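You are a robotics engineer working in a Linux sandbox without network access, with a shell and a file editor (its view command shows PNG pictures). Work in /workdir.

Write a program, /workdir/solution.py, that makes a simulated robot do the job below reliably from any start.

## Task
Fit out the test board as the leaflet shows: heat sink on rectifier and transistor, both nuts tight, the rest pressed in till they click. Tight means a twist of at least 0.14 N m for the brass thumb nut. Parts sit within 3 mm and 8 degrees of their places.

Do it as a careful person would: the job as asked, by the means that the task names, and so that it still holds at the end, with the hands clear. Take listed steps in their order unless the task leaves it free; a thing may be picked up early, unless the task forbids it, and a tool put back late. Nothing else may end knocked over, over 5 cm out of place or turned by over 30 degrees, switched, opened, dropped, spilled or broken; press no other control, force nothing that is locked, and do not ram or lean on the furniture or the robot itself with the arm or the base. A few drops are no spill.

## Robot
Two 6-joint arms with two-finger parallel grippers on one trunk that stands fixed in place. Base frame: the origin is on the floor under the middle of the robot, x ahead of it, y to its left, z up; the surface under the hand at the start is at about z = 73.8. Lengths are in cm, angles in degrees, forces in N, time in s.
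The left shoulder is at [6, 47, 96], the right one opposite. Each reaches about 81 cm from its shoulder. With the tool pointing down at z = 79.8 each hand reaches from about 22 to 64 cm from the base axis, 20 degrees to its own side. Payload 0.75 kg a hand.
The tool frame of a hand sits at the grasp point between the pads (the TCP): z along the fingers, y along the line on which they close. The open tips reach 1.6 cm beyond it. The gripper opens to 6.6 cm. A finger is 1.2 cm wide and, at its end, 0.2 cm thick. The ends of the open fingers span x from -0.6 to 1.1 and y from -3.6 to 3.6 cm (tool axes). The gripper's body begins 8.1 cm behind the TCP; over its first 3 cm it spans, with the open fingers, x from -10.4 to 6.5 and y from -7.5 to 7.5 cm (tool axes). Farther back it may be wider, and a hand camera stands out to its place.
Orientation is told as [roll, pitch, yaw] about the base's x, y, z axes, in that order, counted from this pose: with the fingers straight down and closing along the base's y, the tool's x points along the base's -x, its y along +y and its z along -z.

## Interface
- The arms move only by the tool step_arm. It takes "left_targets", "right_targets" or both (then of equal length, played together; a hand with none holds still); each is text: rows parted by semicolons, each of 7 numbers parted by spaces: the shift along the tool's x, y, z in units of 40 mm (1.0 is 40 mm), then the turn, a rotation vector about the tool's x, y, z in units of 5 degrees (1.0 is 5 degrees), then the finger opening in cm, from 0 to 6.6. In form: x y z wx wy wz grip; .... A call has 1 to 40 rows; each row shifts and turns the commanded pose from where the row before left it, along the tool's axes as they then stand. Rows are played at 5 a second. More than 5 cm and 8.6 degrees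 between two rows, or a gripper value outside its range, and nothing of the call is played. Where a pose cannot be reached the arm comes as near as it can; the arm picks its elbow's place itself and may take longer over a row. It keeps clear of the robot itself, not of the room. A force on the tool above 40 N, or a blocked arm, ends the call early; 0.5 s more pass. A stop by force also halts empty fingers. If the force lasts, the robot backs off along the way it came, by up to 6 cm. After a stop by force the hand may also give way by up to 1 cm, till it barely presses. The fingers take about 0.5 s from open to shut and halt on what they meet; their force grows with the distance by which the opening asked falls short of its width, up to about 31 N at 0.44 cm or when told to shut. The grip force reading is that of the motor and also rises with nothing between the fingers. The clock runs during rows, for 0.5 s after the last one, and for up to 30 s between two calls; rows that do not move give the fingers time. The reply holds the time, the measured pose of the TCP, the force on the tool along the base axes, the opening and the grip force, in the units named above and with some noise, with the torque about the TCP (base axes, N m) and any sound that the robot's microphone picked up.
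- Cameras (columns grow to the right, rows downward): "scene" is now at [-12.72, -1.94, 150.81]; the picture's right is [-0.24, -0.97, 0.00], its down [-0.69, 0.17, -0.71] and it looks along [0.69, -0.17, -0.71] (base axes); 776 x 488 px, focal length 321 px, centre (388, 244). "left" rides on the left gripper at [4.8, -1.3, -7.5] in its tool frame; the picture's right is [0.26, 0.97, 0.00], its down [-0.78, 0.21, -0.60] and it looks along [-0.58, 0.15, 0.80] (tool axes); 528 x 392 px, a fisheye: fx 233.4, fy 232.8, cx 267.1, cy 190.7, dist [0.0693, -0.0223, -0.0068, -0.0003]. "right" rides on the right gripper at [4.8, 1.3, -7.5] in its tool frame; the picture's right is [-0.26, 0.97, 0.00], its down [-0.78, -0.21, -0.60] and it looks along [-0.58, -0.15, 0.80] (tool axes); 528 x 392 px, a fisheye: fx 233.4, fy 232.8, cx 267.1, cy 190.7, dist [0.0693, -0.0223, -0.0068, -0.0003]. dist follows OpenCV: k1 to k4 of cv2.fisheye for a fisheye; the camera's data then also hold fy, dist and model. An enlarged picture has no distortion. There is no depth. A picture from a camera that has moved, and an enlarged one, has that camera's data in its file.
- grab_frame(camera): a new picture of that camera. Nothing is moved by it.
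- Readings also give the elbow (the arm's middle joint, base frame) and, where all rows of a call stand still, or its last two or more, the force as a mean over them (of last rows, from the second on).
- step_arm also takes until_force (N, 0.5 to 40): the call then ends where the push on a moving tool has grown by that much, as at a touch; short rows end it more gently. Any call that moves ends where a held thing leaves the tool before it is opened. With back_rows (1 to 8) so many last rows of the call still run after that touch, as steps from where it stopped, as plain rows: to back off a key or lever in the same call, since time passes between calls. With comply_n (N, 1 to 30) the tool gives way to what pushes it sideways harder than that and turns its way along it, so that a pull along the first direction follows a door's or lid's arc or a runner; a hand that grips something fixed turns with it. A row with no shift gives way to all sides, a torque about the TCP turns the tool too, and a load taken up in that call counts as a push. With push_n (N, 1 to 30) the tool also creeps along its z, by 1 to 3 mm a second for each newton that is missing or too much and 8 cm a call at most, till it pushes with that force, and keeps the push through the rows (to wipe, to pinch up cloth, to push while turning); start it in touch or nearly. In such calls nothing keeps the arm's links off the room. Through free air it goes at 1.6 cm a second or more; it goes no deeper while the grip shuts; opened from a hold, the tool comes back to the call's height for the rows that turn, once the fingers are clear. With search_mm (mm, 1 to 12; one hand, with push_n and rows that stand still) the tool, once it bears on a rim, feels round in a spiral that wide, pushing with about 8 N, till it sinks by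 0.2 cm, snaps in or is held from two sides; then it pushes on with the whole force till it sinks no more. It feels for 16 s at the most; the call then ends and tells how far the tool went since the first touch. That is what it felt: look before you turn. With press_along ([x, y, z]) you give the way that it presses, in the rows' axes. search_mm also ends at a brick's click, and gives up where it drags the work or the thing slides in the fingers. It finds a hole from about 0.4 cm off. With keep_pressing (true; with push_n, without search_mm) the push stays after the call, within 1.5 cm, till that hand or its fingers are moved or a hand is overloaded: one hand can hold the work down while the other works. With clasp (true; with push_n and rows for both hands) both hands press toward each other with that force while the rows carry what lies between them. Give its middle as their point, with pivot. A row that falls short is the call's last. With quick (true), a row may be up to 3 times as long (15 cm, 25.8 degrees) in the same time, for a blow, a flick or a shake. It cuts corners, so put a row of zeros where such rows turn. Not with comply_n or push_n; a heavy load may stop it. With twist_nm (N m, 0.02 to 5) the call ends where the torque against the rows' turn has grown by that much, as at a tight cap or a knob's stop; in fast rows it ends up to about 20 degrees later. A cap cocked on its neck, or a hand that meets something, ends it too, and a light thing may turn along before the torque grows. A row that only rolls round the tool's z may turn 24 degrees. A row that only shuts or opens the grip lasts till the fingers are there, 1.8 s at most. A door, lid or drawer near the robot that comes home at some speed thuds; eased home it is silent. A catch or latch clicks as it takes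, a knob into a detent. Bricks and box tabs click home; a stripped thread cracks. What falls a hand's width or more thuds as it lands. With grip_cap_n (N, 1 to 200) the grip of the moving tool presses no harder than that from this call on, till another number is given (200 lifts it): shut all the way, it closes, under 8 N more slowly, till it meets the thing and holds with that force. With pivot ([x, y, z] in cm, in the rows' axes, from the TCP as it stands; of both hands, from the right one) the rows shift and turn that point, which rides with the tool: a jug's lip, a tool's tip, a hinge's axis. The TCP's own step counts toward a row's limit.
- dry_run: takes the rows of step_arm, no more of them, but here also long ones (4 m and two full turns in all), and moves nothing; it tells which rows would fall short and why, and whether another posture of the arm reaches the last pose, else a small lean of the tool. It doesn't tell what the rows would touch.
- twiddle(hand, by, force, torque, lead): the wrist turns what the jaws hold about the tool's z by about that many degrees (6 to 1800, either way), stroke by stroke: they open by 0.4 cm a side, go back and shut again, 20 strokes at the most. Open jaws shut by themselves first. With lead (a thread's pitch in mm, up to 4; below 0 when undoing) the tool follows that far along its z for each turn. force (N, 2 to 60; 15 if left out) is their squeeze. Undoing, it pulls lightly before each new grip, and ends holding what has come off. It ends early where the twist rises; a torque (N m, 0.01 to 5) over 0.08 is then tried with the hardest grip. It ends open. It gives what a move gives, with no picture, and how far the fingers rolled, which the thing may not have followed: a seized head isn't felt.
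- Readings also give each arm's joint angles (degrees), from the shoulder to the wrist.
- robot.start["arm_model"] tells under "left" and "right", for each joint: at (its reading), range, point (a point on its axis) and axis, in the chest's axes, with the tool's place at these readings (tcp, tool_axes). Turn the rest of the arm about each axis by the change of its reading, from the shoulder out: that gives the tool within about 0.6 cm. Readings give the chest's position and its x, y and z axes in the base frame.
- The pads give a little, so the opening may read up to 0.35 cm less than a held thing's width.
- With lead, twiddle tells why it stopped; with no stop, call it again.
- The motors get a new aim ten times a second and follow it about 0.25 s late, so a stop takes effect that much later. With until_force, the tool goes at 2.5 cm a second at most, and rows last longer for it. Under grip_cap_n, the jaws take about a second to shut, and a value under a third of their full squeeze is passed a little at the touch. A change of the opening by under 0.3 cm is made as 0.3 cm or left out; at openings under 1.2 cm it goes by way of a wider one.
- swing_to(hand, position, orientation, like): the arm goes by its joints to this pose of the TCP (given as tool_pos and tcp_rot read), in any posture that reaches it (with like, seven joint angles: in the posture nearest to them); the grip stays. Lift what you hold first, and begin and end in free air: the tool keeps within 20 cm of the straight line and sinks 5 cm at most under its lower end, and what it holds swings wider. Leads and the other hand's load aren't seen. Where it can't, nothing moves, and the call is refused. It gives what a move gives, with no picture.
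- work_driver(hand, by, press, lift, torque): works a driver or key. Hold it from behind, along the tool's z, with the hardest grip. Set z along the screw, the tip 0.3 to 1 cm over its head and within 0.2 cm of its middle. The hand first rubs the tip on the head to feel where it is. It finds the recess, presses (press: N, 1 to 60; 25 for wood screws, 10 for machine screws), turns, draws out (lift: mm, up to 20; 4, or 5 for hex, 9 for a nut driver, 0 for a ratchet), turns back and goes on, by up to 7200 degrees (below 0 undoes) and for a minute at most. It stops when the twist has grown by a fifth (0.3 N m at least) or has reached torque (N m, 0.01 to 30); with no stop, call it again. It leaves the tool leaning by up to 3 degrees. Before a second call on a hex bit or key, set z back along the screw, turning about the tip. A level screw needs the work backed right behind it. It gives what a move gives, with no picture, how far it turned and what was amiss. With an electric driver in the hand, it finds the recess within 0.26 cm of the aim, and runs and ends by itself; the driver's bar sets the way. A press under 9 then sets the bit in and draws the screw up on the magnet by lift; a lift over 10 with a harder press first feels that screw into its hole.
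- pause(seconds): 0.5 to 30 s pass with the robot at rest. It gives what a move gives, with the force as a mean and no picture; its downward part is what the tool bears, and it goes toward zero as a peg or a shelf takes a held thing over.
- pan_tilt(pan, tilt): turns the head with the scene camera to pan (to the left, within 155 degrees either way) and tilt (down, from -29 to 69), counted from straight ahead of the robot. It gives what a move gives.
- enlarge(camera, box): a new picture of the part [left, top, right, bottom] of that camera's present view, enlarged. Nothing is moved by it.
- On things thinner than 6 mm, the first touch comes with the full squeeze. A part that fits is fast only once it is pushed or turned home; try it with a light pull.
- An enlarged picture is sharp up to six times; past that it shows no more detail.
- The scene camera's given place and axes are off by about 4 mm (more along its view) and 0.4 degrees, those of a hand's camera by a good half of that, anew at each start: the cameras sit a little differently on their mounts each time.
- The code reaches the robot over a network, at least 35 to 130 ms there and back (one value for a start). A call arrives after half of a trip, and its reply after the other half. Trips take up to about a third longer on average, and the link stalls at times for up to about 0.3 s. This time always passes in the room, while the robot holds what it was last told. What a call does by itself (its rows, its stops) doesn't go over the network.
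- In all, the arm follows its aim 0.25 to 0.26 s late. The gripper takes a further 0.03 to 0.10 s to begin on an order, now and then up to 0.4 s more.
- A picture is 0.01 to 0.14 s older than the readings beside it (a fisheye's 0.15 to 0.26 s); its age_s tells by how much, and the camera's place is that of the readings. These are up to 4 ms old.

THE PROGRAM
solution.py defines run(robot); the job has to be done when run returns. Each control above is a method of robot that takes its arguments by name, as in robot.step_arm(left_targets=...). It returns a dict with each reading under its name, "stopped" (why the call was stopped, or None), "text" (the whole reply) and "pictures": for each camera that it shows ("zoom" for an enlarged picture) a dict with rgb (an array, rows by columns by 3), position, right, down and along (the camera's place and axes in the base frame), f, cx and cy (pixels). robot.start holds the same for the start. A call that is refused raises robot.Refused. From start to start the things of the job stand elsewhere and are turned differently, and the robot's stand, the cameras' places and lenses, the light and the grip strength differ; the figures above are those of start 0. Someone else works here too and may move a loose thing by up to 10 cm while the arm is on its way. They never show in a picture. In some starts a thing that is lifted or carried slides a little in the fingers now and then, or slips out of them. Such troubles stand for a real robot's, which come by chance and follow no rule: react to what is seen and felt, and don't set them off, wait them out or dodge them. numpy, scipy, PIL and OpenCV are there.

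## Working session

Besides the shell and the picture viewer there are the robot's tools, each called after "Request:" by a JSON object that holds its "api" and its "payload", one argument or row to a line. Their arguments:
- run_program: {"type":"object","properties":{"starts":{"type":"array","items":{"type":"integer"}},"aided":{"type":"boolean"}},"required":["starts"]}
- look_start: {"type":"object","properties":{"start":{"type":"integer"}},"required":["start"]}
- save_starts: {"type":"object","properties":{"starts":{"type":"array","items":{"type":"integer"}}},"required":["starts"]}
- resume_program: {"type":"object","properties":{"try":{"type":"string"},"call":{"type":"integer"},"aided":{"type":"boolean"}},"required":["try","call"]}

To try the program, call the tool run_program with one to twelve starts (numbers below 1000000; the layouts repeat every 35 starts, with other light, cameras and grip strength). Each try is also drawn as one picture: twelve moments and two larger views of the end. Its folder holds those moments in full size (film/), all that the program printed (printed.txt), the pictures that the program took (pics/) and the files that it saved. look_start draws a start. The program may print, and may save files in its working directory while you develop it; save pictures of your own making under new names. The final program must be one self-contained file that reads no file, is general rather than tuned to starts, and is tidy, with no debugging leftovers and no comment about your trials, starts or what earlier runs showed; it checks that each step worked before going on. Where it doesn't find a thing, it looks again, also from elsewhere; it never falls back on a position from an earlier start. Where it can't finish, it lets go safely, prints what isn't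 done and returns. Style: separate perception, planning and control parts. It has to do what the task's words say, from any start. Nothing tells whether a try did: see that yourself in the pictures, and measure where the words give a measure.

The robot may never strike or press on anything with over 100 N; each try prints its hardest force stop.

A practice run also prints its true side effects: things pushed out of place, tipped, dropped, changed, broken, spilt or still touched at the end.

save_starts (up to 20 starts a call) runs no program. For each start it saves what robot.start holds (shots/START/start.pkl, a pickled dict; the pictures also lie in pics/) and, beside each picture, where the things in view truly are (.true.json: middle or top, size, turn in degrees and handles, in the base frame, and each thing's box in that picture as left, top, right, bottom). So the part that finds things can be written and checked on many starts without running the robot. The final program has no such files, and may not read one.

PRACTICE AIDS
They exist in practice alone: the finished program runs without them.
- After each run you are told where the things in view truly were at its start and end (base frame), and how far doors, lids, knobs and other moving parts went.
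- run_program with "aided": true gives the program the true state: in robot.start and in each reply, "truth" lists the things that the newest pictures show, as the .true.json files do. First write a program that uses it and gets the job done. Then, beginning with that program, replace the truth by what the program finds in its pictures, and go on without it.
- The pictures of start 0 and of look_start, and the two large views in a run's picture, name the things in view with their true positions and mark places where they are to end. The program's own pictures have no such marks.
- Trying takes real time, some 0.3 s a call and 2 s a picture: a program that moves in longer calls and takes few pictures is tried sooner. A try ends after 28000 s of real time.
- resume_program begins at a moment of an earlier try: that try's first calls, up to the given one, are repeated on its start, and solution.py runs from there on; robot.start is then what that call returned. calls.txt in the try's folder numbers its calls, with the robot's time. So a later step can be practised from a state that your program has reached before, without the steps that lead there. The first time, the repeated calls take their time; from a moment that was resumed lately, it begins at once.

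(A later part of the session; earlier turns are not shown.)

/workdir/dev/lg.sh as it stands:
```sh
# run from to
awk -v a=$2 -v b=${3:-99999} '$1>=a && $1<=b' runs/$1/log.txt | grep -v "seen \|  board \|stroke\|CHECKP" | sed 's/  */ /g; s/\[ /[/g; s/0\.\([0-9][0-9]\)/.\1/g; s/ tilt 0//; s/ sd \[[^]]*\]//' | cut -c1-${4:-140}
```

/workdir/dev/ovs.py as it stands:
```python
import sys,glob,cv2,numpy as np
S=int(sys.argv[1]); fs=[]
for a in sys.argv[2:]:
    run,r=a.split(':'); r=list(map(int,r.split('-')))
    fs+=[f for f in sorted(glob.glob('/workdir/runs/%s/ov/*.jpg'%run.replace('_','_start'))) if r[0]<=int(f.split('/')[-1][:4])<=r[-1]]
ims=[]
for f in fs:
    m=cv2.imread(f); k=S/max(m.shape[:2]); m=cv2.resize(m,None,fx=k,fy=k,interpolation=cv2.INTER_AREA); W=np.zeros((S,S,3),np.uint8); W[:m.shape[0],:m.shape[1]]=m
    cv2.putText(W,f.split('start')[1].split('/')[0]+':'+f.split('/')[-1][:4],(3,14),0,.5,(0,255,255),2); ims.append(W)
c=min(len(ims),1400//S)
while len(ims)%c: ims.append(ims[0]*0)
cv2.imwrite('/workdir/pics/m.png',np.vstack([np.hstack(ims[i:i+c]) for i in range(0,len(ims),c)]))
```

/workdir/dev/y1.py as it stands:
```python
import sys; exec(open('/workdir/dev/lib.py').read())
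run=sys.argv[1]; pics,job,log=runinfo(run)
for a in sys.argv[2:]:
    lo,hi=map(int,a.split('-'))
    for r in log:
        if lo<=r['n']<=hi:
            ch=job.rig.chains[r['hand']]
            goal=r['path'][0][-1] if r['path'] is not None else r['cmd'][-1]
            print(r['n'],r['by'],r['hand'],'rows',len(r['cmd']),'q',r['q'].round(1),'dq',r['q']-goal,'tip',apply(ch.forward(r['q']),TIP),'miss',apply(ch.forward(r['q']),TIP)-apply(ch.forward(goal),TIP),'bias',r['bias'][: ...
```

```bash
cd /workdir && bash dev/lg.sh 042_start8 855 875 170; echo; bash dev/lg.sh 042_start2 62 84 170;  echo; bash dev/lg.sh 042_start2 176 215 170; echo; bash dev/lg.sh 042_start9 812 836 170; python3 dev/ovs.py 300 042_8:859-861 042_2:66-71 042_9:816-821 042_2:178-202
```

```text
855 sink 15.0 [.03 .03 .05 .62 .08 .03] [] true [.00 .00 .14] yaw 159 tilt 1
856 <step_arm> heard: snap
856 sink 21.0 [.10 .04 -.08 .09 -.22 -.25] ['snap'] true [.00 .00 .04] yaw 158
861 examine blue can merit .07 sup .36 sure 0.0 [2.37 1.78 .58] back .00 
870 survey: missing []
872 examine blue can merit .78 sup .97 sure 1.0 [-.05 -.09 -.02] back .00 
872 flat .97 tilt 1.3 False true [-11.60 14.80 -2.26] yaw 170 tilt 90
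872 plan blue can right final cost 2.3 w 1.6 lean 45 45 room 11 15
875 examine blue can merit .41 sup .91 sure 1.0 [.03 .26 .15] back .96 
875 flat .91.8 False true [-11.60 14.80 -2.26] yaw 170 tilt 90

67 in place? transistor 0 [.96 .75 .84 .76 .79] [.01 -.02 -.06 .55 -.92 -.08] true [.00 .00 .04] yaw 90
69 examine rectifier merit .74 sup .92 sure 1.0 [.05 .15 .07] back .00 
69 flat .92.8 False true [-11.00 -2.80 -1.76] yaw -22 tilt 0
69 plan rectifier right stage cost 8.8 w 2.8 lean 45 45 room 23 6
71 examine rectifier merit .05 sup .42 sure 0.0 [-.47 .26 1.07] back .00 
74 in place? transistor 0 [.99 .91 .95 .89 .77] [-.01 -.04 -.04 .37 .15 .84] true [.00 .00 .04] yaw 90
80 survey: missing []
82 examine rectifier merit .75 sup .93 sure 1.0 [.02 .20 .08] back .00 
82 flat .92 tilt 1.2 False true [-7.10 -25.40 -1.76] yaw -16
82 plan rectifier right stage cost 8.4 w 2.8 lean 30 30 room 19 7
84 examine rectifier merit .79 sup .98 sure 1.0 [-.04 -.06 .07] back .93 
84 flat .98.4 False true [-7.10 -25.40 -1.76] yaw -16 tilt 0

177 nut height .572769118673953 .53 true [.00 .00 .54] yaw 157
179 examine nut merit .85 sup .95 sure 9.0 [.10 .05 .12] back .00 
179 flat .95.8 False true [.00 .00 .54] yaw 157 tilt 0
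179 plan nut right final cost 3.8 w 2.1 lean 50 50 room 22 4
181 examine nut merit .75 sup .93 sure 9.0 [-.01 -.32 -.06] back .95 
181 flat .88.6 False true [.00 .00 .54] yaw 157 tilt 0
182 arrive [-.01 -.03 .10] [.15 .34 -.16]
183 width 8.0 1.98 2.1 6.7
184 <step_arm> stopped in row 2 (right hand): the held thing left the tool; the commanded pose is now the measured one 
184 MISHAP the right arm stopped: stopped in row 2 (right hand): the held thing left the tool; the commanded pose is now the measured one ['advance', 'bring', 'pick', 'se
195 survey: missing []
197 examine nut merit .85 sup .96 sure 9.0 [.03 .01 .11] back .00 
197 flat .96.9 False true [.00 .00 .54] yaw 157 tilt 0
197 plan nut right final cost 4.0 w 2.1 lean 50 50 room 11 4
199 examine nut merit .77 sup .96 sure 9.0 [.28 -.15 -.09] back .96 
199 flat .92.9 False true [.00 .00 .54] yaw 157 tilt 0
200 arrive [.12 .08 .04] [.07 -.05 -.08]
201 width 8.0 .02 2.1 0.1
202 MISHAP the fingers closed to 0.0 cm on the nut ['advance', 'bring', 'pick']
210 survey: missing []
212 examine nut merit .85 sup .96 sure 9.0 [.07 .05 .09] back .00 
212 flat .96.8 False true [.00 .00 .54] yaw 157 tilt 0
212 plan nut right final cost 4.2 w 2.1 lean 45 45 room 15 2
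214 examine nut merit .79 sup .97 sure 9.0 [.14 .01 .03] back .97 
214 flat .97 tilt 1.4 False true [.00 .00 .54] yaw 157
215 arrive [.04 .01 .15] [-.05 .01 .15]

812 in hand [-.03 .02 .10 .02 1.46 -.12] sup .92 len 13.3
813 put down [.21 .11 .00]
817 examine grey capacitor merit .78 sup .89 sure 0.5 [-.05 -.05 -.12] back .00 
817 flat .90.4 False true [-17.60 -6.30 -2.16] yaw 179 tilt 90
817 plan grey capacitor left final cost 3.8 w 3.6 lean 40 50 room 17 2
821 examine grey capacitor merit .06 sup .33 sure 0.0 [-.61 -1.89 1.06] back .00 
829 survey: missing []
831 examine grey capacitor merit .65 sup .82 sure 1.0 [-.01 -.09 .13] back .00 
831 flat .81.7 False true [-14.70 -6.70 -2.16] yaw 178 tilt 90
834 examine grey capacitor merit .74 sup .89 sure 1.0 [-.12 .18 -.17] back .82 
834 flat .91.7 False true [-14.70 -6.70 -2.16] yaw 178 tilt 90
834 plan grey capacitor left final cost 4.1 w 3.6 lean 35 55 room 11 2
```

View /workdir/pics/m.png

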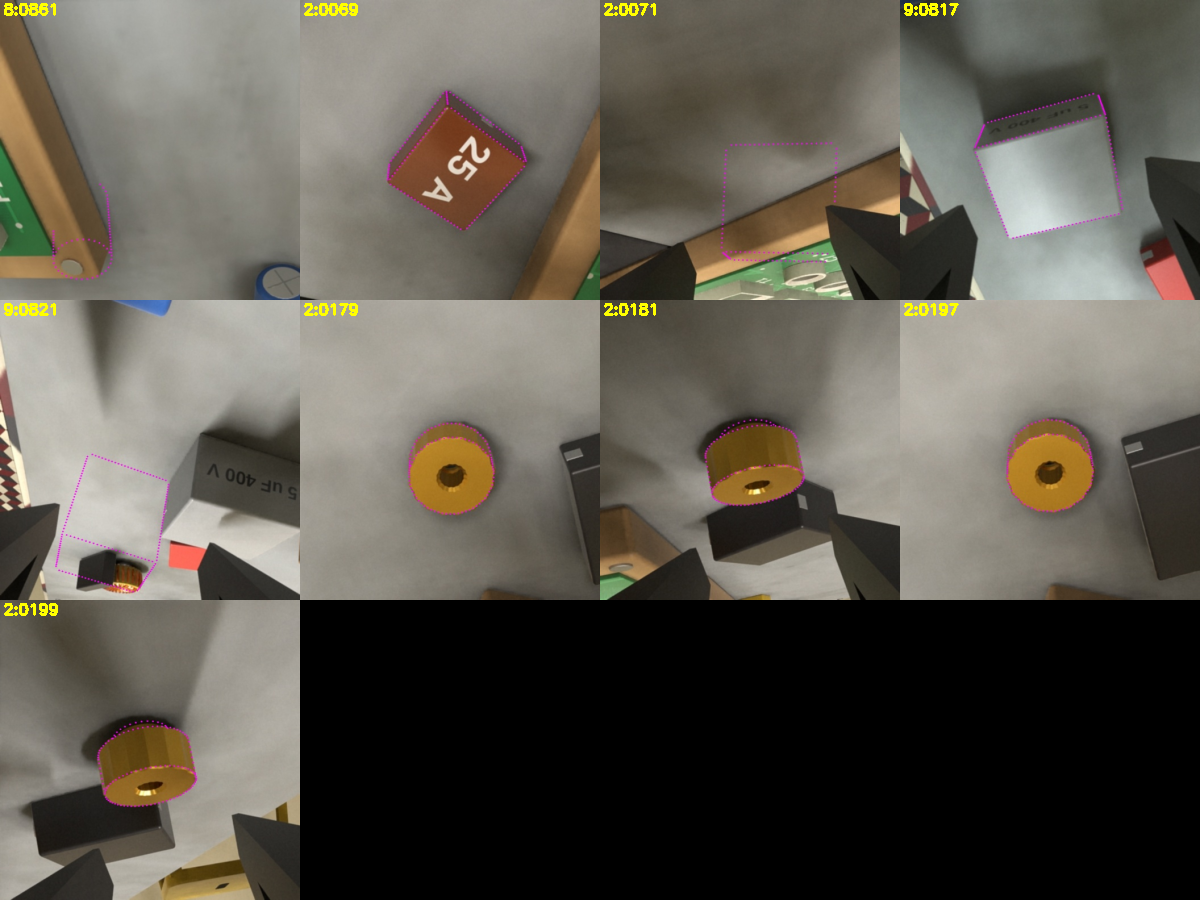

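```bash
cd /workdir && awk '$1>=350 && $1<=400' runs/042_start6/log.txt | grep -v "seen \|  board \|CHECKP" | sed 's/  */ /g; s/\[ /[/g; s/0\.\([0-9][0-9]\)/.\1/g' | cut -c1-190; echo ...; grep "held thing\|flutes\|ratchet\|nut height" runs/042_start6/log.txt | sed 's/  */ /g; s/; the commanded.*//' | cut -c1-110 | awk '$1>400'
```

```text
350 stroke miss [-.12 .05 -.13] end [-.05 .08 -.08 -.21] w 1.92 Mz 0.1 h .371 
354 stroke miss [-.04 .06 .06] end [.06 .10 .20 .01] w 1.9 Mz .11 h .361 
358 stroke miss [-.03 -.14 -.17] end [-.11 .06 -.11 .11] w 1.94 Mz .09 h .352 
359 ratchet right 42.1875 3.2 lean 51 tilt 0 elbow 46
368 MISHAP the fingers don't find the nut on its stud ['advance', 'tighten_nuts', 'run_down', 'stroke']
376 survey: missing []
376 ratchet right 42.1875 3.2 lean 51 tilt 0 elbow 46
382 stroke miss [-.15 .10 .06] end [-.03 .10 .12 -.09] w 1.9 Mz .11 h .342 
386 stroke miss [-.05 .08 -.21] end [-.05 .11 -.09 .17] w 1.94 Mz .14 h .333 
390 stroke miss [-.03 .07 -.01] end [.00 .12 .06 .41] w 1.97 Mz .17 h .324 
394 stroke miss [.03 .00 .06] end [-.02 .11 .10 .04] w 1.9 Mz .06 h .314 
398 stroke miss [.01 -.00 .02] end [-.03 .13 .12 .27] w 1.92 Mz .12 h .305 
...
451 ratchet right 42.1875 3.2 lean 51 tilt 0 elbow 46
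500 nut height 0.0766912350224187 0.07999999999999949
500 ratchet right 42.1875 3.2 lean 51 tilt 0 elbow 46
510 flutes 1.5 2.9 5.5 
515 flutes 1.5 -6.9 6.0 
518 <step_arm> stopped in row 15 (right hand): the held thing left the tool
521 ratchet right 42.1875 3.2 lean 51 tilt 0 elbow 46
525 flutes 1.5 -6.6 5.9 
528 <step_arm> stopped in row 16 (right hand): the held thing left the tool
531 ratchet right 42.1875 3.2 lean 51 tilt 0 elbow 46
535 flutes 1.5 1.3 5.2 
538 <step_arm> stopped in row 16 (right hand): the held thing left the tool
541 ratchet right 42.1875 3.2 lean 51 tilt 0 elbow 46
545 flutes 1.5 -0.7 5.8 
548 <step_arm> stopped in row 16 (right hand): the held thing left the tool
551 ratchet right 42.1875 3.2 lean 51 tilt 0 elbow 46
555 flutes 1.5 4.5 5.3 
561 flutes 1.5 -6.7 7.6 
564 <step_arm> stopped in row 16 (right hand): the held thing left the tool
567 ratchet right 42.1875 3.2 lean 51 tilt 0 elbow 46
571 flutes 1.5 0.5 4.3 
576 flutes 1.5 -8.9 6.6 
581 flutes 1.5 -1.4 7.1 
586 flutes 0.5 3.0 7.9 
591 flutes 0.5 -1.1 6.6 
592 ratchet left 98.4375 3.2 lean 24 tilt 0 elbow 44
604 flutes 1.5 -10.7 3.5 
609 flutes 1.5 -8.5 3.9 
614 flutes 1.5 -2.0 4.3 
620 flutes 1.5 -8.6 3.4 
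625 flutes 1.5 -10.0 4.8 
630 flutes 1.5 -2.0 3.7 
636 flutes 0.5 -2.8 4.4 
641 flutes 0.5 -4.7 3.6 
646 flutes 1.5 7.5 5.1 
651 flutes 1.5 -0.7 4.8 
656 flutes 0.5 0.1 3.6 
662 flutes 0.5 0.1 4.1 
663 ratchet right 42.1875 3.2 lean 51 tilt 0 elbow 46
674 flutes 0.5 0.4 4.6 
680 flutes 0.5 -0.2 5.9 
704 <step_arm> stopped in row 9 (right hand): the held thing left the tool
704 MISHAP the right arm stopped: stopped in row 9 (right hand): the held thing left the tool
```

```bash
cd /workdir && ls; ls dev | tr '\n' ' '; grep -l twiddle runs/*/calls.txt; for r in $(grep -l twiddle runs/*/calls.txt); do d=$(dirname $r); echo $d; grep -ih "twist\|torque\|slip" $d/printed.txt $d/log.txt 2>/dev/null | cut -c1-260 | tail -6; done; for s in runs/042_start*; do echo $s $(grep "width 200" $s/log.txt | awk '{print $6}' | sort -n | sed -n '1p;$p' | tr '\n' ' '); done
```

```text
__pycache__
dev
old
pics
runs
shots
solution.py
src
src_040
start0
al.sh base0.py bfit.pkl board.pkl cans.pkl crop.py devarm.py dims.py e1.py e10.py e11.py e12.py e13.py e14.py e2.py e3.py e4.py e5.py e6.py e7.py e8.py e9.py ed.py f1.pkl f1.py f2.py f3.py harness.py lg.sh lib.py mk.sh mont.py ns.py obs.pkl ov.py ovs.py partfits.pkl pf_choke.pkl pf_contr.pkl pf_heat .pkl pf_trans.pkl pv.py q1.py q2.py q3.py q4.py q5.py q6.py q7.py r1.py r2.py r3.py r4.py r5.py r6.py r7.py r8.py r9.py recal.py rig0.pkl rig12.pkl rig5.pkl s1.py s2.py s3.py s4.py s5.py s6.py st.sh t1.py t2.py t3.py t4.py t5.py t6.py t7.py t8.py t9.py u1.py u2.py u3.py u4.py u5.py u6.py u7.py u8.py v1.py w1.py w2.py w3.py w4.py walls.py x1.py x2.py x3.py x4.py x5.py x6.py x7.py y1.py y2.py y3.py y4.py y5.py runs/034_start14/calls.txt
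runs/035_start14/calls.txt
runs/034_start14
200 {'torque': 0.14, 'lead': 0.8} ['fingers rolled: 0.0', 'strokes: 0', 'stopped: the jaws are shut, and hold nothing'] yaw -110 tilt 0 [ 1.22  1.61 -0.78]
200 {'torque': 0.17, 'lead': 0.8} ['fingers rolled: 0.0', 'strokes: 0', 'stopped: the jaws are shut, and hold nothing'] yaw -110 tilt 0 [ 1.21  1.60 -0.78]
200 {'torque': 0.2, 'lead': 0.8} ['fingers rolled: 0.0', 'strokes: 0', 'stopped: the jaws are shut, and hold nothing'] yaw -110 tilt 0 [ 1.21  1.59 -0.78]
200 {'torque': 0.25, 'lead': 0.8} ['fingers rolled: 0.0', 'strokes: 0', 'stopped: the jaws are shut, and hold nothing'] yaw -110 tilt 0 [ 1.20  1.58 -0.78]
200 {'torque': 0.3, 'lead': 0.8} ['fingers rolled: 0.0', 'strokes: 0', 'stopped: the jaws are shut, and hold nothing'] yaw -110 tilt 0 [ 1.20  1.58 -0.79]
534   <twiddle> the twist at the wrist rose to the torque asked for fingers rolled: 31.0 strokes: 2 stopped: the twist at the wrist rose to the torque asked for
runs/035_start14
100 {'torque': 0.25, 'lead': 0.8} ['fingers rolled: 100.0', 'strokes: 2'] yaw -28 tilt 0 [-0.36 -0.34 -0.04] 0.09
555   <twiddle> the twist at the wrist rose to the torque asked for fingers rolled: 6.0 strokes: 2 stopped: the twist at the wrist rose to the torque asked for
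562   <twiddle> the twist at the wrist rose to the torque asked for fingers rolled: 13.0 strokes: 2 stopped: the twist at the wrist rose to the torque asked for
569   <twiddle> the twist at the wrist rose to the torque asked for fingers rolled: 26.0 strokes: 2 stopped: the twist at the wrist rose to the torque asked for
576   <twiddle> the twist at the wrist rose to the torque asked for fingers rolled: 23.0 strokes: 2 stopped: the twist at the wrist rose to the torque asked for
583   <twiddle> the twist at the wrist rose to the torque asked for fingers rolled: 31.0 strokes: 2 stopped: the twist at the wrist rose to the torque asked for
runs/042_start1 29.6 33.3
runs/042_start11 28.9 32.9
runs/042_start12 27.6 31.9
runs/042_start18 29.8 31.9
runs/042_start2 30.5 33.5
runs/042_start4 31.2 32.2
runs/042_start6 29.6 33.1
runs/042_start7 23.7 27.3
runs/042_start8 29.3 33.1
runs/042_start9 25.9 28.5
```

```bash
cd /workdir && cat runs/035_start14/printed.txt | cut -c1-200 | tail -50; sed -n '/^def run(robot)/,$p' runs/035_start14/solution.py | tail -45
```

```text
true [0.00 0.00 0.04] yaw -28 tilt 0
60 {'torque': 0.25, 'lead': 0.8} ['fingers rolled: 60.0', 'strokes: 1'] yaw -28 tilt 0 [-0.02  0.02 -0.12] 0.09
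-48 (np.float64(-48.0), -0.24) yaw -28 tilt 0
-48 (np.float64(-48.0), -0.17) yaw -28 tilt 0
-48 (np.float64(-48.0), -0.18) yaw -28 tilt 0
100 {'torque': 0.05, 'lead': 0.8} ['fingers rolled: 6.0', 'strokes: 2', 'stopped: the twist at the wrist rose to the torque asked for'] yaw -28 tilt 0 [-0.03 -0.21 -0.08] -0.1
100 {'torque': 0.1, 'lead': 0.8} ['fingers rolled: 13.0', 'strokes: 2', 'stopped: the twist at the wrist rose to the torque asked for'] yaw -28 tilt 0 [-0.12  0.02 -0.00] -0.05
100 {'torque': 0.1, 'lead': 0.8} ['fingers rolled: 26.0', 'strokes: 2', 'stopped: the twist at the wrist rose to the torque asked for'] yaw -28 tilt 0 [-0.05  0.08  0.01] 0.0
100 {'torque': 0.14, 'lead': 0.8} ['fingers rolled: 23.0', 'strokes: 2', 'stopped: the twist at the wrist rose to the torque asked for'] yaw -28 tilt 0 [-0.06  0.00 -0.05] -0.05
100 {'torque': 0.17, 'lead': 0.8} ['fingers rolled: 31.0', 'strokes: 2', 'stopped: the twist at the wrist rose to the torque asked for'] yaw -28 tilt 0 [-0.06 -0.12  0.01] -0.11
100 {'torque': 0.2, 'lead': 0.8} ['fingers rolled: 100.0', 'strokes: 2'] yaw -28 tilt 0 [-0.00  0.17 -0.21] 0.06
100 {'torque': 0.25, 'lead': 0.8} ['fingers rolled: 100.0', 'strokes: 2'] yaw -28 tilt 0 [-0.36 -0.34 -0.04] 0.09
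48 (np.float64(48.0), 0.24) yaw -28 tilt 0
48 (np.float64(48.0), 0.26) yaw -28 tilt 0
48 (np.float64(48.0), 0.34) yaw -28 tilt 0
48 (np.float64(48.0), 0.19) yaw -28 tilt 0
class Un(pickle.Unpickler):
    def persistent_load(s,i): return {'k':lambda:KINDS[i[1]],'p':lambda:PLACES[i[1]],'r':lambda:G.tap,'c':lambda:globals()[i[1]]}[i[0]]()
def checkpoint(job,extra=None):
    Pk(open('cp%d.pkl'%G.tap.n,'wb')).dump((job,G.tap.n,extra)); note('CHECKPOINT clock %.0f cpu %.0f'%(G.tap.clock,time.process_time()-G.cpu),[p.kind.name[:5] for p in job.scene.parts if p.place][-2:])
def load(f):
    job,n,extra=Un(open(f,'rb')).load()
    if G.tap: G.tap.n=n
    for v in [v for p in job.scene.parts for v in p.views]+list(job.scene.lenses.values()): v.image=v.image.astype(np.float32)
    G.job=job; G.extra=extra; return job
def begin(robot,state=None):
    G.tap=Tap(robot)
    if isinstance(state,(list,tuple)): state=[s for s in state if s.split('/')[0].split('_')[1]==os.getcwd().split('_')[-1]][0]
    G.job=load('/workdir/runs/'+state) if state else Job(G.tap)
    upgrade(G.job)
    return G.job
def upgrade(job):
    for o,k,v in ((job,'nuts_tight',False),(job.worker,'wrenches',{})):
        if not hasattr(o,k): setattr(o,k,v)
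class Enough(Exception): pass
def on_progress(job):
    checkpoint(job)
    if G.stop and G.stop(job): raise Enough
def on_mishap(job):
    import traceback; e=sys.exc_info()[1]; note('MISHAP',e,[f.name for f in traceback.extract_tb(e.__traceback__)][1:]); checkpoint(job)
    G.mishaps=getattr(G,'mishaps',0)+1
    if G.mishaps>getattr(G,'max_mishaps',99): raise Enough
def zoom(job,hand,part):
    o='left' if hand=='right' else 'right'
    job.scene.look(o,job.arms[o].tool[:3,3]-UP*30,2); job.scene.look('scene',part.centre,5); job.scene.look(hand,part.centre,4)
def run(robot):
    job=begin(robot,'033_start14/cp526.pkl'); W=job.worker.wrenches[PLACES[3]]; W.approach(); arm=W.arm; r=G.tap
    T0=arm.tool; T=shifted(T0,(apply(T0,TIP)-apply(T0,(0,0,1.6)))*(1,1,0))
    zoom(job,'left',W.nut); print(truth(W.nut))
    def tw(by,**k):
        arm.follow(arm.line(shifted(T,UP*.4),T)); arm.follow(arm.line(T))
        x=r.twiddle(hand='left',by=by,**k); arm.read(x)
        print(by,k,[l[:260] for l in x['text'].split('\n') if l and not l.startswith(('left_','right_','clock','chest','head','left joints','right joints'))],truth(W.nut)[22:],arm.tool[:3,3]-T[:3,3],x['left_moment'][2])
        arm.read(r.step_arm(left_targets='0 0 0 0 0 0 3.4;0 0 -.5 0 0 0 3.4;0 0 -.5 0 0 0 3.4')); arm.opening=3.4
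        arm.swing(arm.chain.posture(shifted(T,UP*3))); arm.follow(arm.line(shifted(T,UP*1.5))); arm.follow(arm.line(shifted(T,UP*1.2)))
    tw(60,torque=.25,lead=.8)
    arm.follow(arm.line(shifted(T0,UP*.4),T0))
    for a in (-48,-48,-48): print(a,W.stroke(a),truth(W.nut)[22:])
    for t in (.05,.1,.1,.14,.17,.2,.25): tw(100,torque=t,lead=.8)
    arm.follow(arm.line(shifted(T0,UP*.4),T0))
    for a in (48,48,48,48): print(a,W.stroke(a),truth(W.nut)[22:])
```

```bash
cd /workdir && grep "width 200" runs/033_start14/log.txt | head -3; for s in 1 2 7 8 9 11 12; do echo == $s $(grep "width 200" runs/042_start$s/log.txt | awk '{print $6}' | sort -n | sed -n '3p'); grep "nut height\|flutes\|ratchet" runs/042_start$s/log.txt | sed 's/  */ /g; s/true//; s/tilt [0-9]*//; s/\[ /[/g; s/0\.\([0-9][0-9]\)[0-9]*/.\1/g; s/\[-*.00 -*.00 /[/; s/nut height/H/; s/flutes/f/; s/ratchet \([lr]\)[a-z]* \([0-9]*\)[^ ]* [^ ]* lean/\1\2 L/; s/elbow.*//; s/^[0-9]* //; s/yaw /y/' | uniq | tr '\n' '|'; echo; done
```

```text
== 1 30.8
H .55 .53|H .53 .53|l92 L 33  |H .09 .07|r75 L 45  |H .07 .08|r75 L 45  |f 1.5 -8.3 6.7 |f 1.5 -5.0 2.0 |f 1.5 -6.6 6.0 |f 1.5 3.2 8.0 |f 1.5 -0.9 8.0 |f 1.5 -1.5 7.3 |f 0.5 1.0 7.9 |f 0.5 0.5 7.9 |l92 L 33  |f 1.5 -10.3 4.7 |f 1.5 8.8 4.5 |f 1.5 -7.7 4.6 |f 1.5 -6.1 3.8 |f 1.5 -9.9 4.8 |f 1.5 -5.3 4.8 |f 1.5 -2.8 4.7 |f 0.5 -4.1 4.0 |f 1.5 6.3 5.1 |f 1.5 -0.3 5.5 |f 0.5 -2.4 2.9 |f 0.5 0.1 2.4 |r75 L 45  |f 0.5 4.2 3.5 |f 1.5 -4.9 4.9 |f 1.5 1.2 6.4 |f 0.5 1.4 6.5 |f 0.5 -0.3 6.3 |f 0.5 0.5 7.6 |f 0.5 -0.5 8.3 |
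== 2 31.0
H .57 .53  [.54] y157 |H .56 .53  [.54] y157 |l7 L 48  |H .08 .08  [.14] y-107 |r3 L 54  |H .11 .08  [.14] y-107 |r3 L 54  |f 0.5 -9.6 4.2 [.14] y-107 |f 0.5 9.4 6.4 [.14] y-107 |f 0.5 -7.7 3.6 [.14] y-107 |f 0.5 -4.1 4.0 [.14] y-107 |f 0.5 -2.6 3.7 [.14] y-107 |f 0.5 0.5 2.7 [.14] y-107 |f 0.5 -0.6 6.0 [.14] y-107 |f 0.5 -2.3 4.6 [.14] y-107 |f 0.5 6.9 4.3 [.14] y-107 |f 0.5 2.9 3.3 [.14] y-107 |f 0.5 -6.1 3.6 [.14] y-107 |f 0.5 10.1 7.8 [.14] y-107 |f 0.5 -9.1 6.3 [.14] y-107 |f 0.5 -9.8 6.6 [.14] y-107 |f 0.5 6.6 7.2 [.14] y-107 |f 0.5 7.9 2.8 [.14] y-107 |f 0.5 -7.3 2.6 [.14] y-107 |f 0.5 -0.3 0.6 [.14] y-107 |f 0.5 0.6 5.4 [.14] y-107 |r3 L 54  |f 0.5 6.0 6.7 [.14] y-107 |f 0.5 -5.9 5.1 [.14] y-107 |f 0.5 -3.0 5.1 [.14] y-107 |f 0.5 3.8 3.4 [.14] y-107 |f 0.5 -3.2 4.2 [.14] y-107 |f 0.5 1.0 3.2 [.14] y-107 |f 0.5 -0.0 4.6 [.14] y-107 |l7 L 48  |f 1.5 7.1 6.6 [.14] y-139 |f 1.5 6.1 6.2 [.14] y-156 |f 1.5 9.4 2.6 [.14] y-172 |f 1.5 -8.5 3.9 [.14] y-177 |f 1.5 -1.0 5.2 [.14] y-179 |f 1.5 -11.0 5.8 [.14] y147 |f 1.5 -0.4 5.1 [.14] y147 |f 0.5 -0.0 6.0 [.14] y146 |f 0.5 -0.2 4.4 [.14] y146 |r3 L 54  |f 0.5 -7.7 6.6 [.14] y146 |f 0.5 7.1 2.8 [.14] y146 |f 0.5 -0.3 1.4 [.14] y146 |f 0.5 0.3 1.8 [.14] y146 |f 0.5 -1.7 4.5 [.14] y146 |f 0.5 3.8 5.8 [.14] y146 |f 0.5 -1.6 3.8 [.14] y146 |f 0.5 -2.0 1.8 [.14] y146 |f 0.5 1.4 2.8 [.14] y146 |f 0.5 -0.8 1.8 [.14] y146 |f 0.5 1.8 5.1 [.14] y146 |
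== 7 23.9
H .54 .53|H .56 .53|l34 L 0  |H .07 .08|l34 L 0  |H .11 .08|l34 L 0  |f 1.5 -9.6 5.4 |f 1.5 10.2 4.2 |f 1.5 9.4 4.2 |f 1.5 -4.2 5.5 |f 1.5 7.0 4.6 |f 1.5 -1.1 4.4 |f 0.5 0.7 6.2 |f 0.5 -1.1 5.8 |l34 L 0  |f 1.5 -10.1 5.0 |f 1.5 -11.0 4.2 |f 1.5 -5.3 3.8 |f 1.5 -9.2 4.5 |f 1.5 -5.8 4.2 |f 1.5 -4.9 3.3 |f 1.5 2.5 4.5 |f 0.5 -0.5 4.8 |f 0.5 -0.6 4.6 |l34 L 0  |f 0.5 -0.1 5.1 |f 0.5 0.3 5.4 |
== 8 31.2
H .55 .53|H .54 .53|l47 L 48  |H .08 .08|r64 L 48  |H .09 .08|r64 L 48  |f 1.5 9.7 7.3 |f 1.5 8.1 5.8 |f 1.5 8.2 7.4 |f 1.5 11.1 3.8 |f 1.5 -9.0 6.7 |f 1.5 11.2 7.5 |f 1.5 -5.0 7.9 |f 1.5 -7.6 6.2 |f 1.5 -4.7 5.3 |f 1.5 -2.6 7.9 |f 0.5 1.5 9.5 |f 0.5 -0.0 9.3 |l47 L 48  |f 1.5 9.7 6.8 |f 1.5 7.3 3.1 |f 1.5 -7.2 6.5 |f 1.5 -11.1 2.3 |f 1.5 -4.1 6.6 |f 1.5 -2.1 6.6 |f 0.5 3.1 2.6 |f 0.5 -3.2 3.9 |r64 L 48  |f 0.5 1.0 10.4 |f 0.5 -1.7 10.8 |
== 9 26.2
H .53 .53|H .54 .53|l73 L 36  |H .08 .08|l36 L 45  |H .08 .08|l36 L 45  |f 1.5 -10.7 4.0 |f 1.5 -1.9 1.1 |f 1.5 1.7 3.0 |f 1.5 -4.9 2.5 |f 1.5 -6.4 4.4 |f 1.5 -8.9 5.6 |f 1.5 -6.9 1.3 |f 1.5 10.0 7.3 |f 1.5 -5.9 6.7 |f 1.5 -4.4 3.9 |f 1.5 11.2 7.1 |f 1.5 -9.5 2.6 |f 1.5 2.0 0.7 |f 0.5 10.2 6.9 |l36 L 45  |f 1.5 -10.3 3.7 |f 1.5 4.2 9.5 |f 1.5 -0.4 10.3 |f 0.5 10.3 0.7 |f 1.5 -8.1 8.6 |f 1.5 -0.7 9.0 |f 0.5 0.5 2.0 |f 0.5 2.3 1.9 |l73 L 36  |f 1.5 0.3 3.3 |f 1.5 3.3 2.4 |f 1.5 -0.3 1.6 |f 1.5 -1.3 2.7 |f 1.5 -1.6 3.0 |f 1.5 2.7 1.8 |f 0.5 11.2 5.0 |f 1.5 0.9 3.8 |f 0.5 9.1 4.4 |f 1.5 -1.3 2.6 |f 0.5 -0.8 4.4 |l73 L 36  |f 0.5 -1.4 2.6 |l36 L 45  |f 0.5 0.9 2.7 |f 0.5 2.5 2.0 |
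== 11 29.4
H .54 .53|H .52 .53|l34 L 0  |H .12 .08|l92 L 21  |H .07 .07|l92 L 21  |f 1.5 7.8 5.5 |f 1.5 -9.1 5.2 |f 1.5 8.8 5.2 |f 1.5 -8.7 4.8 |f 1.5 8.6 5.7 |f 1.5 -8.7 4.8 |f 1.5 8.1 5.9 |f 1.5 -8.2 5.5 |f 1.5 -8.4 4.6 |f 1.5 -6.6 6.1 |f 1.5 -2.0 5.2 |f 0.5 -1.0 6.0 |f 0.5 -2.4 5.3 |l34 L 0  |f 1.5 -10.9 4.6 |f 1.5 -11.1 3.6 |f 1.5 -11.1 4.8 |f 1.5 10.8 4.0 |f 1.5 -11.1 5.3 |f 1.5 7.4 3.8 |f 1.5 -1.1 4.8 |f 0.5 -0.8 6.4 |f 0.5 -0.5 7.3 |l92 L 21  |f 0.5 -0.1 5.8 |f 0.5 1.3 5.8 |
== 12 28.9
H .55 .53|H .54 .53|l115 L 33  |H .08 .07|r98 L 39  |H .08 .08|r98 L 39  |f 1.5 10.4 4.6 |f 1.5 10.7 4.2 |f 1.5 10.2 2.9 |f 1.5 7.5 6.4 |f 1.5 10.9 4.6 |f 1.5 -9.0 5.0 |f 1.5 -7.7 5.5 |f 1.5 -5.6 5.4 |f 1.5 -2.1 6.7 |f 0.5 -4.2 5.9 |f 1.5 11.0 4.3 |f 1.5 -1.7 3.3 |f 0.5 -0.6 6.2 |f 0.5 0.1 5.2 |l115 L 33  |f 1.5 -9.9 5.1 |f 1.5 8.7 4.0 |f 1.5 -8.8 5.3 |f 1.5 8.7 6.0 |f 1.5 -3.5 3.5 |f 1.5 -0.9 3.6 |f 0.5 -2.5 5.0 |f 0.5 0.1 3.8 |r98 L 39  |f 0.5 0.2 5.6 |f 0.5 -0.3 5.0 |
```

```bash
cd /workdir && OMP_NUM_THREADS=1 python3 dev/y1.py 042_start6 359-368 | sed 's/  */ /g; s/\[ /[/g' | cut -c1-230; awk '$1>=359 && $1<=368' runs/042_start6/log.txt | grep board | cut -c1-150; echo; bash dev/lg.sh 042_start1 660 800 170; python3 dev/ovs.py 300 042_1:665-770
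```

```text
359 set_fingers right rows 3 q [48.10 64.60 47.60 -46.20 28.90 62.50] dq [-0.23 0.01 3.01 -1.50 -1.00 2.05] tip [59.31 2.46 78.09] miss [-0.47 -0.88 -1.94] bias [0.23 0.26 0.36] F [-4.8, -7.5, 3.4] y [-0.37 0.93 0.01]
360 follow right rows 31 q [5.80 -23.40 115.70 2.40 88.00 6.10] dq [-0.46 -0.78 1.45 0.22 -0.70 -0.38] tip [29.33 -44.16 102.97] miss [-0.39 -0.16 -0.43] bias [0.00 0.00 0.00] F [-1.4, 0.6, -0.2] y [0.00 1.00 0.00]
362 follow right rows 30 q [41.60 59.10 54.70 6.90 15.60 -6.30] dq [-0.08 -0.03 -0.16 -0.26 0.09 -0.04] tip [59.60 2.45 80.09] miss [0.13 -0.05 0.13] bias [0.00 0.00 0.00] F [3.0, 2.7, -0.7] y [-0.70 0.72 -0.00]
364 follow right rows 6 q [41.70 58.90 57.20 7.90 13.30 -6.80] dq [-0.02 -0.02 0.06 0.18 -0.08 0.02] tip [59.07 2.19 79.01] miss [0.00 -0.01 0.00] bias [-0.09 0.04 -0.10] F [4.0, 2.7, -2.3] y [-0.69 0.72 0.00]
365 follow right rows 11 q [36.30 63.10 49.90 50.60 28.70 -63.10] dq [0.13 0.04 0.17 -0.24 0.25 0.17] tip [58.76 2.28 78.28] miss [-0.26 0.05 -0.23] bias [-0.09 0.04 -0.10] F [-3.2, -1.5, -0.4] y [-0.90 0.44 0.00]
366 follow right rows 6 q [36.20 63.00 49.90 50.80 28.20 -63.10] dq [0.03 0.00 0.17 -0.05 -0.26 0.18] tip [59.03 2.20 78.41] miss [0.01 -0.04 -0.10] bias [-0.00 0.02 -0.02] F [0.5, 0.7, -1.9] y [-0.89 0.45 0.00]
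367 set_fingers right rows 3 q [35.60 62.80 49.80 50.30 28.70 -62.90] dq [-12.45 -0.41 0.41 96.98 -0.19 -125.68] tip [59.45 1.67 78.66] miss [0.36 -0.48 0.15] bias [-0.00 0.03 0.01] F [-2.2, -3.1, 0.1] y [-0.89 0.45 -0.00]
368 set_fingers right rows 3 q [36.00 62.80 49.90 51.40 28.20 -63.20] dq [-0.18 1.22 0.67 0.06 0.02 0.15] tip [59.24 2.14 78.84] miss [-0.36 -0.54 -2.04] bias [-0.00 0.03 0.01] F [4.9, 3.7, -1.0] y [-0.89 0.45 0.00]
363   board right [-0.39 -0.29  0.31 -0.20 -0.37 -0.18] sup 0.40 len 23

660 rim [-.00 -.45] -> [.16 -.07] z -.48 true [.00 -.70 .44] yaw 90 tilt 13
661 rim [-.00 -.45] -> [.15 .17] z -.36 true [.00 -.50 .54] yaw 90 tilt 13
662 peck [.04 .04] -> [.15 .20] drop .10 [.55 -.33 -.19] true [.00 .00 .44] yaw 90 tilt 13
663 on [.19 .14] drop .22 true [.00 .00 .34] yaw 91 tilt 13
664 sink 9.0 [.06 .12 .36 -.03 -.23 -.18] [] true [.10 .10 .34] yaw 90 tilt 13
667 in hand [-.02 .02 .03 .03 .11 -.16] sup .83 len 14.5
669 in hand [.02 .02 .13 .04 1.42 -.30] sup .88 len 12.2
670 on board choke [.01 .01 -.05 -.03 -.07 .37] sup .90 len 12.2 true [-.10 .00 1.44] yaw 90 tilt 13
671 rim [.00 -.45] -> [.24 .06] z -.17 true [.10 -.60 .74] yaw 90 tilt 13
672 peck [.00 .00] -> [.14 .06] drop .27 [.32 -.17 -.36] true [.00 -.10 .44] yaw 90 tilt 13
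673 on [.16 .04] drop .37 true [.00 -.10 .34] yaw 90 tilt 13
674 sink 9.0 [.10 .01 .21 -.14 -.27 -.17] [] true [.10 -.10 .34] yaw 90 tilt 13
675 sink 15.0 [.10 .02 .20 .43 -.18 -.10] [] true [.10 -.10 .34] yaw 90 tilt 13
676 sink 21.0 [.02 .06 .12 .11 .05 -.64] [] true [.00 -.10 .34] yaw 89 tilt 13
677 sink 27.0 [-.00 .03 .12 .92 .20 -.42] [] true [.00 -.20 .34] yaw 89 tilt 12
684 in place? choke 1 [.81 .87 .68 .85 .73] [.30 .09 .20 1.85 -11.00 -.08] true [.00 -.10 .24] yaw 90 tilt 12
691 survey: missing []
693 examine choke merit .45 sup .78 sure 9.0 [-.07 -.00 .02] back .00 
693 flat .78 tilt 1.3 False true [.00 -.10 .24] yaw 90 tilt 12
695 examine choke merit .57 sup .89 sure 9.0 [-.23 -.01 .02] back .75 
695 flat .88 tilt 1.1 False true [.00 -.10 .24] yaw 90 tilt 12
698 top 21.0 [.17 .03 -.10 .16 -.15 -.39] [] true [.00 -.10 .24] yaw 90 tilt 12
699 top 33.0 [-.08 .03 -.04 .56 .15 -.13] [] true [-.10 -.10 .34] yaw 89 tilt 12
704 top 21.0 [.11 .12 -.05 .38 -.18 -.34] [] true [.00 -.10 .24] yaw 89 tilt 12
705 top 33.0 [-.11 .10 -.02 .38 .19 -.02] [] true [-.10 -.10 .34] yaw 89 tilt 12
707 plan choke right final cost 1.9 w 3.0 lean 30 30 room 12 11
709 examine choke merit .58 sup .92 sure 9.0 [.09 -.27 -.03] back .80 
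709 flat .89 tilt 2.0 False true [.00 -.10 .24] yaw 89 tilt 12
711 arrive [.02 .02 .06] [.14 -.23 -.06]
712 width 8.0 2.88 3.0 5.4
713 width 200.0 2.79 3.0 32.3
715 in hand [.07 -.01 -.00 .01 .20 -.05] sup .94 len 10.4
717 in hand [.09 -.03 -.02 .03 .25 .03] sup .95 len 10.2
718 on board choke [-.02 .01 -.01 .56 -.03 -.04] sup .92 len 11.4 true [.10 .10 1.54] yaw 91 tilt 13
719 rim [-.00 -.45] -> [-.10 -.31] z -.77 true [.00 -.80 .44] yaw 90 tilt 14
720 rim [-.00 -.45] -> [-.10 -.17] z -.80 true [.00 -.70 .44] yaw 91 tilt 14
721 rim [-.00 -.45] -> [.29 .07] z -.29 true [.30 -.50 .94] yaw 90 tilt 14
722 peck [.00 .04] -> [-.10 -.32] drop .55 [-.32 .00 -.18] true [.00 -.40 .34] yaw 90 tilt 14
723 sink 9.0 [-.01 -.03 .01 .19 -.19 .14] [] true [.00 -.40 .34] yaw 91 tilt 14
724 sink 15.0 [-.01 -.00 -.03 -.18 .06 -.03] [] true [.00 -.40 .34] yaw 90 tilt 14
725 sink 21.0 [-.05 -.00 -.04 .55 .09 -.47] [] true [.00 -.40 .34] yaw 90 tilt 14
726 sink 27.0 [-.04 .05 -.06 .37 .08 -.20] [] true [.00 -.40 .34] yaw 90 tilt 14
733 in place? choke 0 [.80 .78 .71 .79 .76] [-.07 -.01 .10 .21 -.28 -.09] true [.00 -.50 .34] yaw 90 tilt 14
737 top 21.0 [-.02 .05 -.03 .02 .07 .25] [] true [.00 -.50 .34] yaw 90 tilt 14
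738 top 33.0 [-.01 .08 -.06 .38 .02 -.15] [] true [.00 -.40 .34] yaw 90 tilt 14
743 top 21.0 [-.01 .03 -.00 .33 -.24 -.20] [] true [.00 -.40 .34] yaw 90 tilt 14
744 top 33.0 [.02 .05 -.04 .23 .11 -.04] [] true [.00 -.40 .34] yaw 90 tilt 14
746 MISHAP the choke didn't click ['advance', 'bring', 'click']
755 survey: missing []
757 examine choke merit .38 sup .71 sure 9.0 [.28 -.33 .05] back .00 
757 flat .63 tilt 2.8 True true [.00 -.40 .34] yaw 90 tilt 14
759 examine choke merit .35 sup .74 sure 9.0 [1.84 -.64 -.09] back .00 
759 flat .70 tilt 3.6 False true [.00 -.40 .34] yaw 90 tilt 14
761 examine choke merit .40 sup .86 sure 9.0 [-1.49 1.10 -.22] back .58 
761 flat .77 tilt 14.0 True true [.00 -.40 .34] yaw 90 tilt 14
761 plan choke right final cost 2.1 w 3.0 lean 32 30 room 19 10
763 examine choke merit .31 sup .70 sure 9.0 [-.31 -.06 -.14] back .66 
763 flat .71 tilt 13.3 True true [.00 -.40 .34] yaw 90 tilt 14
764 arrive [.08 -.04 -.11] [.03 -.14 -.12]
765 width 8.0 2.13 3.0 5.7
766 MISHAP the fingers closed to 2.1 cm on the choke ['advance', 'bring', 'pick']
774 survey: missing []
776 examine choke merit .52 sup .75 sure 9.0 [.17 -.03 -.02] back .00 
776 flat .78 tilt 1.0 False true [.00 -.10 .34] yaw 90 tilt 12
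778 examine choke merit .54 sup .84 sure 9.0 [.01 -.66 .02] back .68 
778 flat .87 tilt 1.9 False true [.00 -.10 .34] yaw 90 tilt 12
778 plan choke right final cost 2.6 w 3.0 lean 45 45 room 18 14
780 examine choke merit .32 sup .70 sure 9.0 [-.33 .74 -.05] back .70 
780 flat .59 tilt 7.8 True true [.00 -.10 .34] yaw 90 tilt 12
780 plan choke right final cost 2.6 w 3.0 lean 48 45 room 12 14
782 examine choke merit .56 sup .89 sure 9.0 [.26 .01 -.27] back .79 
782 flat .70 tilt 10.7 True true [.00 -.10 .34] yaw 90 tilt 12
782 plan choke right final cost 2.6 w 3.0 lean 47 45 room 9 14
784 examine choke merit .62 sup .95 sure 9.0 [.01 .00 -.07] back .95 
784 flat .77 tilt 13.1 True true [.00 -.10 .34] yaw 90 tilt 12
786 arrive [.08 .09 .07] [.16 -.14 .08]
787 width 8.0 2.94 3.0 5.8
788 width 200.0 2.85 3.0 31.2
790 in hand [.00 .06 -.12 -.07 .17 .49] sup .97 len 20.3
792 in hand [.00 .06 -.13 -.08 .16 .49] sup .97 len 20.3
793 on board choke [-.02 -.08 .04 -.21 .45 -.30] sup .97 len 20.3 true [-.20 -.10 1.44] yaw 90 tilt 2
794 rim [-.00 .45] -> [.14 .25] z -.08 true [.00 .60 .64] yaw 90 tilt 2
795 peck [.04 .00] -> [.06 .00] drop .37 [.38 .12 -.31] true [-.10 -.10 .24] yaw 90 tilt 2
796 sink 9.0 [.09 .08 .10 -.02 -.14 -.34] [] true [.00 .00 .14] yaw 90 tilt 2
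797 sink 15.0 [-.00 .03 .09 .73 -.03 -.24] [] true [-.10 -.10 .14] yaw 90 tilt 2
798 <step_arm> heard: snap
798 sink 21.0 [.08 .11 -.04 .22 .05 -.20] ['snap'] true [.00 .00 .04] yaw 90
```

View /workdir/pics/m.png

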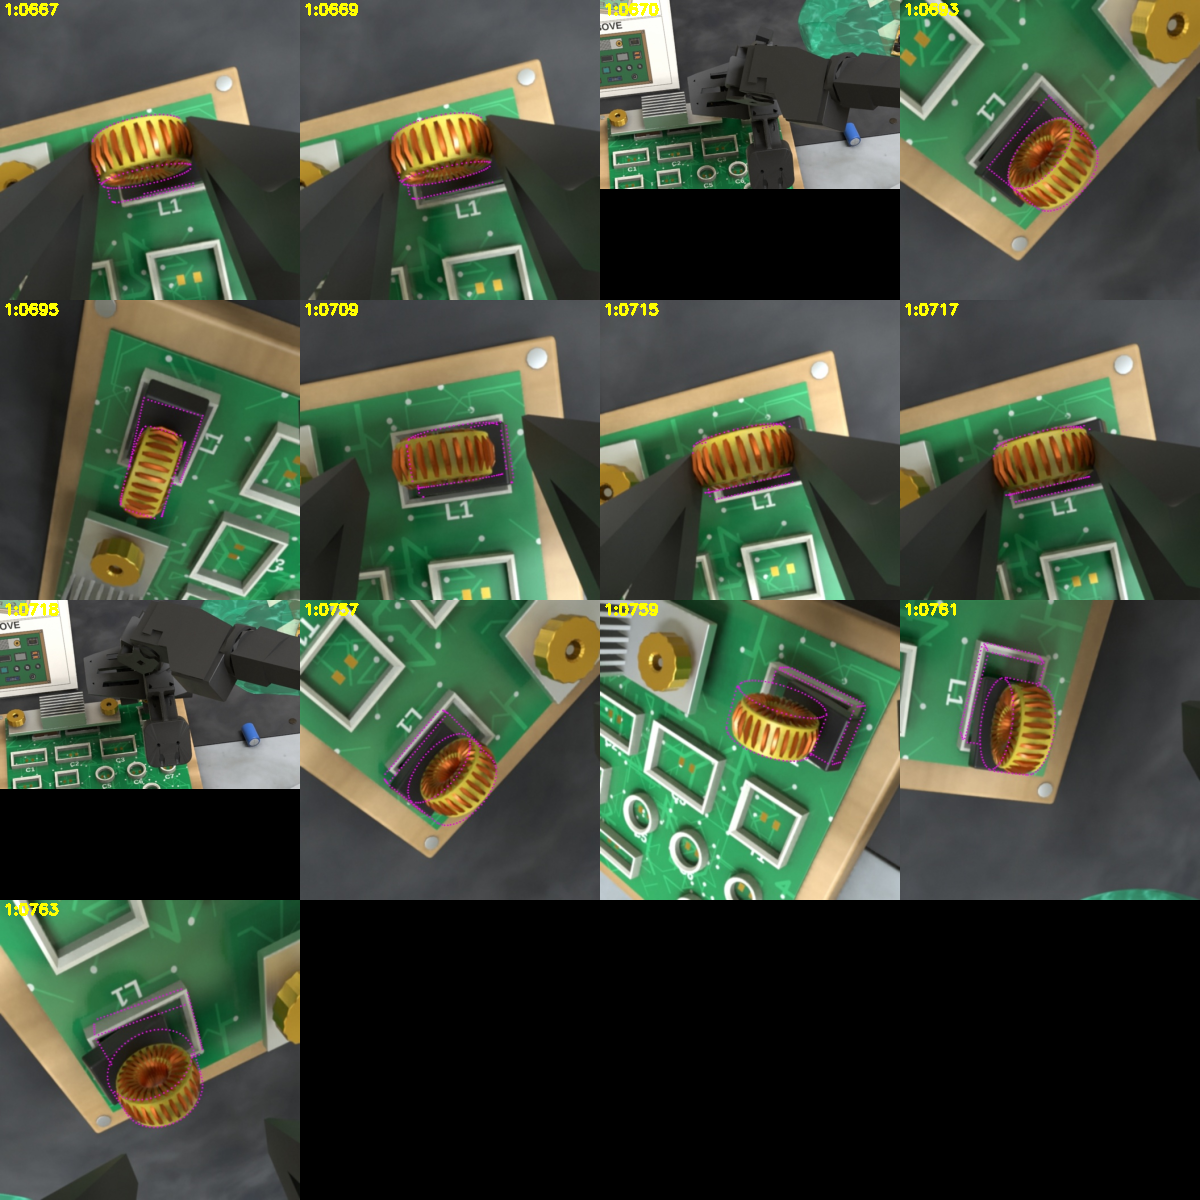

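```bash
cd /workdir && bash dev/lg.sh 042_start1 636 659 150; python3 dev/ovs.py 400 042_1:640-659; for s in 2 6 7 8 9 11 12 18; do grep "on board choke" runs/042_start$s/log.txt | sed 's/.*true//' | tr '\n' ' '; grep "plan choke" runs/042_start$s/log.txt | cut -d' ' -f4-14 | tr '\n' '|'; echo; done
```

```text
636 width 200.0 2.88 3.0 31.7
639 in hand [.01 -.00 .05 .07 4.68 -.24] sup .86 len 15.8
641 in hand [-.04 .04 .06 .04 -.38 -.40] sup .85 len 16.1
642 on board choke [.00 -.00 -.02 -.14 -.12 .54] sup .85 len 16.2 true [-.10 .10 1.24] yaw 92 tilt 10
643 rim [.00 -.45] -> [.17 .15] z -.29 true [.10 -.50 .44] yaw 90 tilt 9
644 rim [.00 -.45] -> [.14 .12] z -.34 true [.00 -.50 .44] yaw 90 tilt 10
645 peck [.04 .04] -> [.11 .19] drop .10 [.44 -.34 -.17] true [.00 .00 .34] yaw 90 tilt 10
646 on [.12 .45] drop .21 true [.00 .30 .24] yaw 91 tilt 10
647 peck [.04 .04] -> [.16 .07] drop .13 [.42 -.47 .01] true [.00 -.10 .34] yaw 90 tilt 11
648 on [.15 .10] drop .17 true [.00 -.10 .24] yaw 90 tilt 12
649 peck [.00 .00] -> [.15 -.16] drop .12 [.33 -.35 -.07] true [.00 -.30 .34] yaw 90 tilt 12
650 on [.13 -.09] drop .17 true [.00 -.30 .34] yaw 90 tilt 13
651 peck [-.04 .04] -> [.08 -.01] drop .16 [.28 -.36 -.08] true [.00 -.20 .34] yaw 89 tilt 12
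652 on [.07 -.01] drop .17 true [.00 -.20 .34] yaw 90 tilt 12
653 peck [-.04 .04] -> [.08 .06] drop .18 [.35 -.52 .05] true [.00 -.10 .34] yaw 90 tilt 12
654 on [.06 -.06] drop .17 true [.00 -.20 .34] yaw 90 tilt 12
655 peck [-.08 .08] -> [.09 -.23] drop .13 [.22 -.37 -.26] true [.00 -.40 .34] yaw 89 tilt 12
656 on [.06 -.21] drop .18 true [.00 -.40 .34] yaw 90 tilt 13
658 in hand [-.00 .04 .10 -.01 .44 -.14] sup .94 len 12.9
659 on board choke [-.02 .03 -.08 .42 -.11 .42] sup .95 len 12.3 true [-.20 .00 .94] yaw 90 tilt 13
 [-0.20  0.00  1.34] yaw 90 tilt 0 right stage cost 5.4 w 3.0 lean 1 1 room 26|right final cost 3.9 w 3.0 lean 41 55 room 12|
 [-0.20 -0.20  1.44] yaw 90 tilt 1 right stage cost 4.7 w 3.0 lean 1 1 room 26|right final cost 3.2 w 3.0 lean 51 45 room 19|right final cost 3.2 w 3.0 lean 46 50 room 22|
 [-0.10  0.10  1.04] yaw 90 tilt 1 right stage cost 4.2 w 3.0 lean 11 11 room 7|left final cost 2.5 w 3.0 lean 51 45 room 29|
 [-0.20 -0.10  1.54] yaw 90 tilt 3 right stage cost 3.9 w 3.0 lean 1 1 room 21|right final cost 2.4 w 3.0 lean 51 45 room 23|right final cost 2.7 w 3.0 lean 48 50 room 23|
 [-0.20  0.00  1.04] yaw 90 tilt 1 right stage cost 7.4 w 3.0 lean 41 55 room 7|right final cost 4.9 w 3.3 lean 50 50 room 9|
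 [0.00 0.00 1.24] yaw 90 tilt 2 left final cost 2.5 w 3.0 lean 51 45 room 21|
 [-0.20 -0.10  1.14] yaw 90 tilt 1 right final cost 3.7 w 3.0 lean 36 60 room 20|
 [-0.20  0.10  1.44] yaw 90 tilt 1 right stage cost 3.9 w 3.0 lean 1 1 room 35|left final cost 2.4 w 3.0 lean 51 45 room 22|
```

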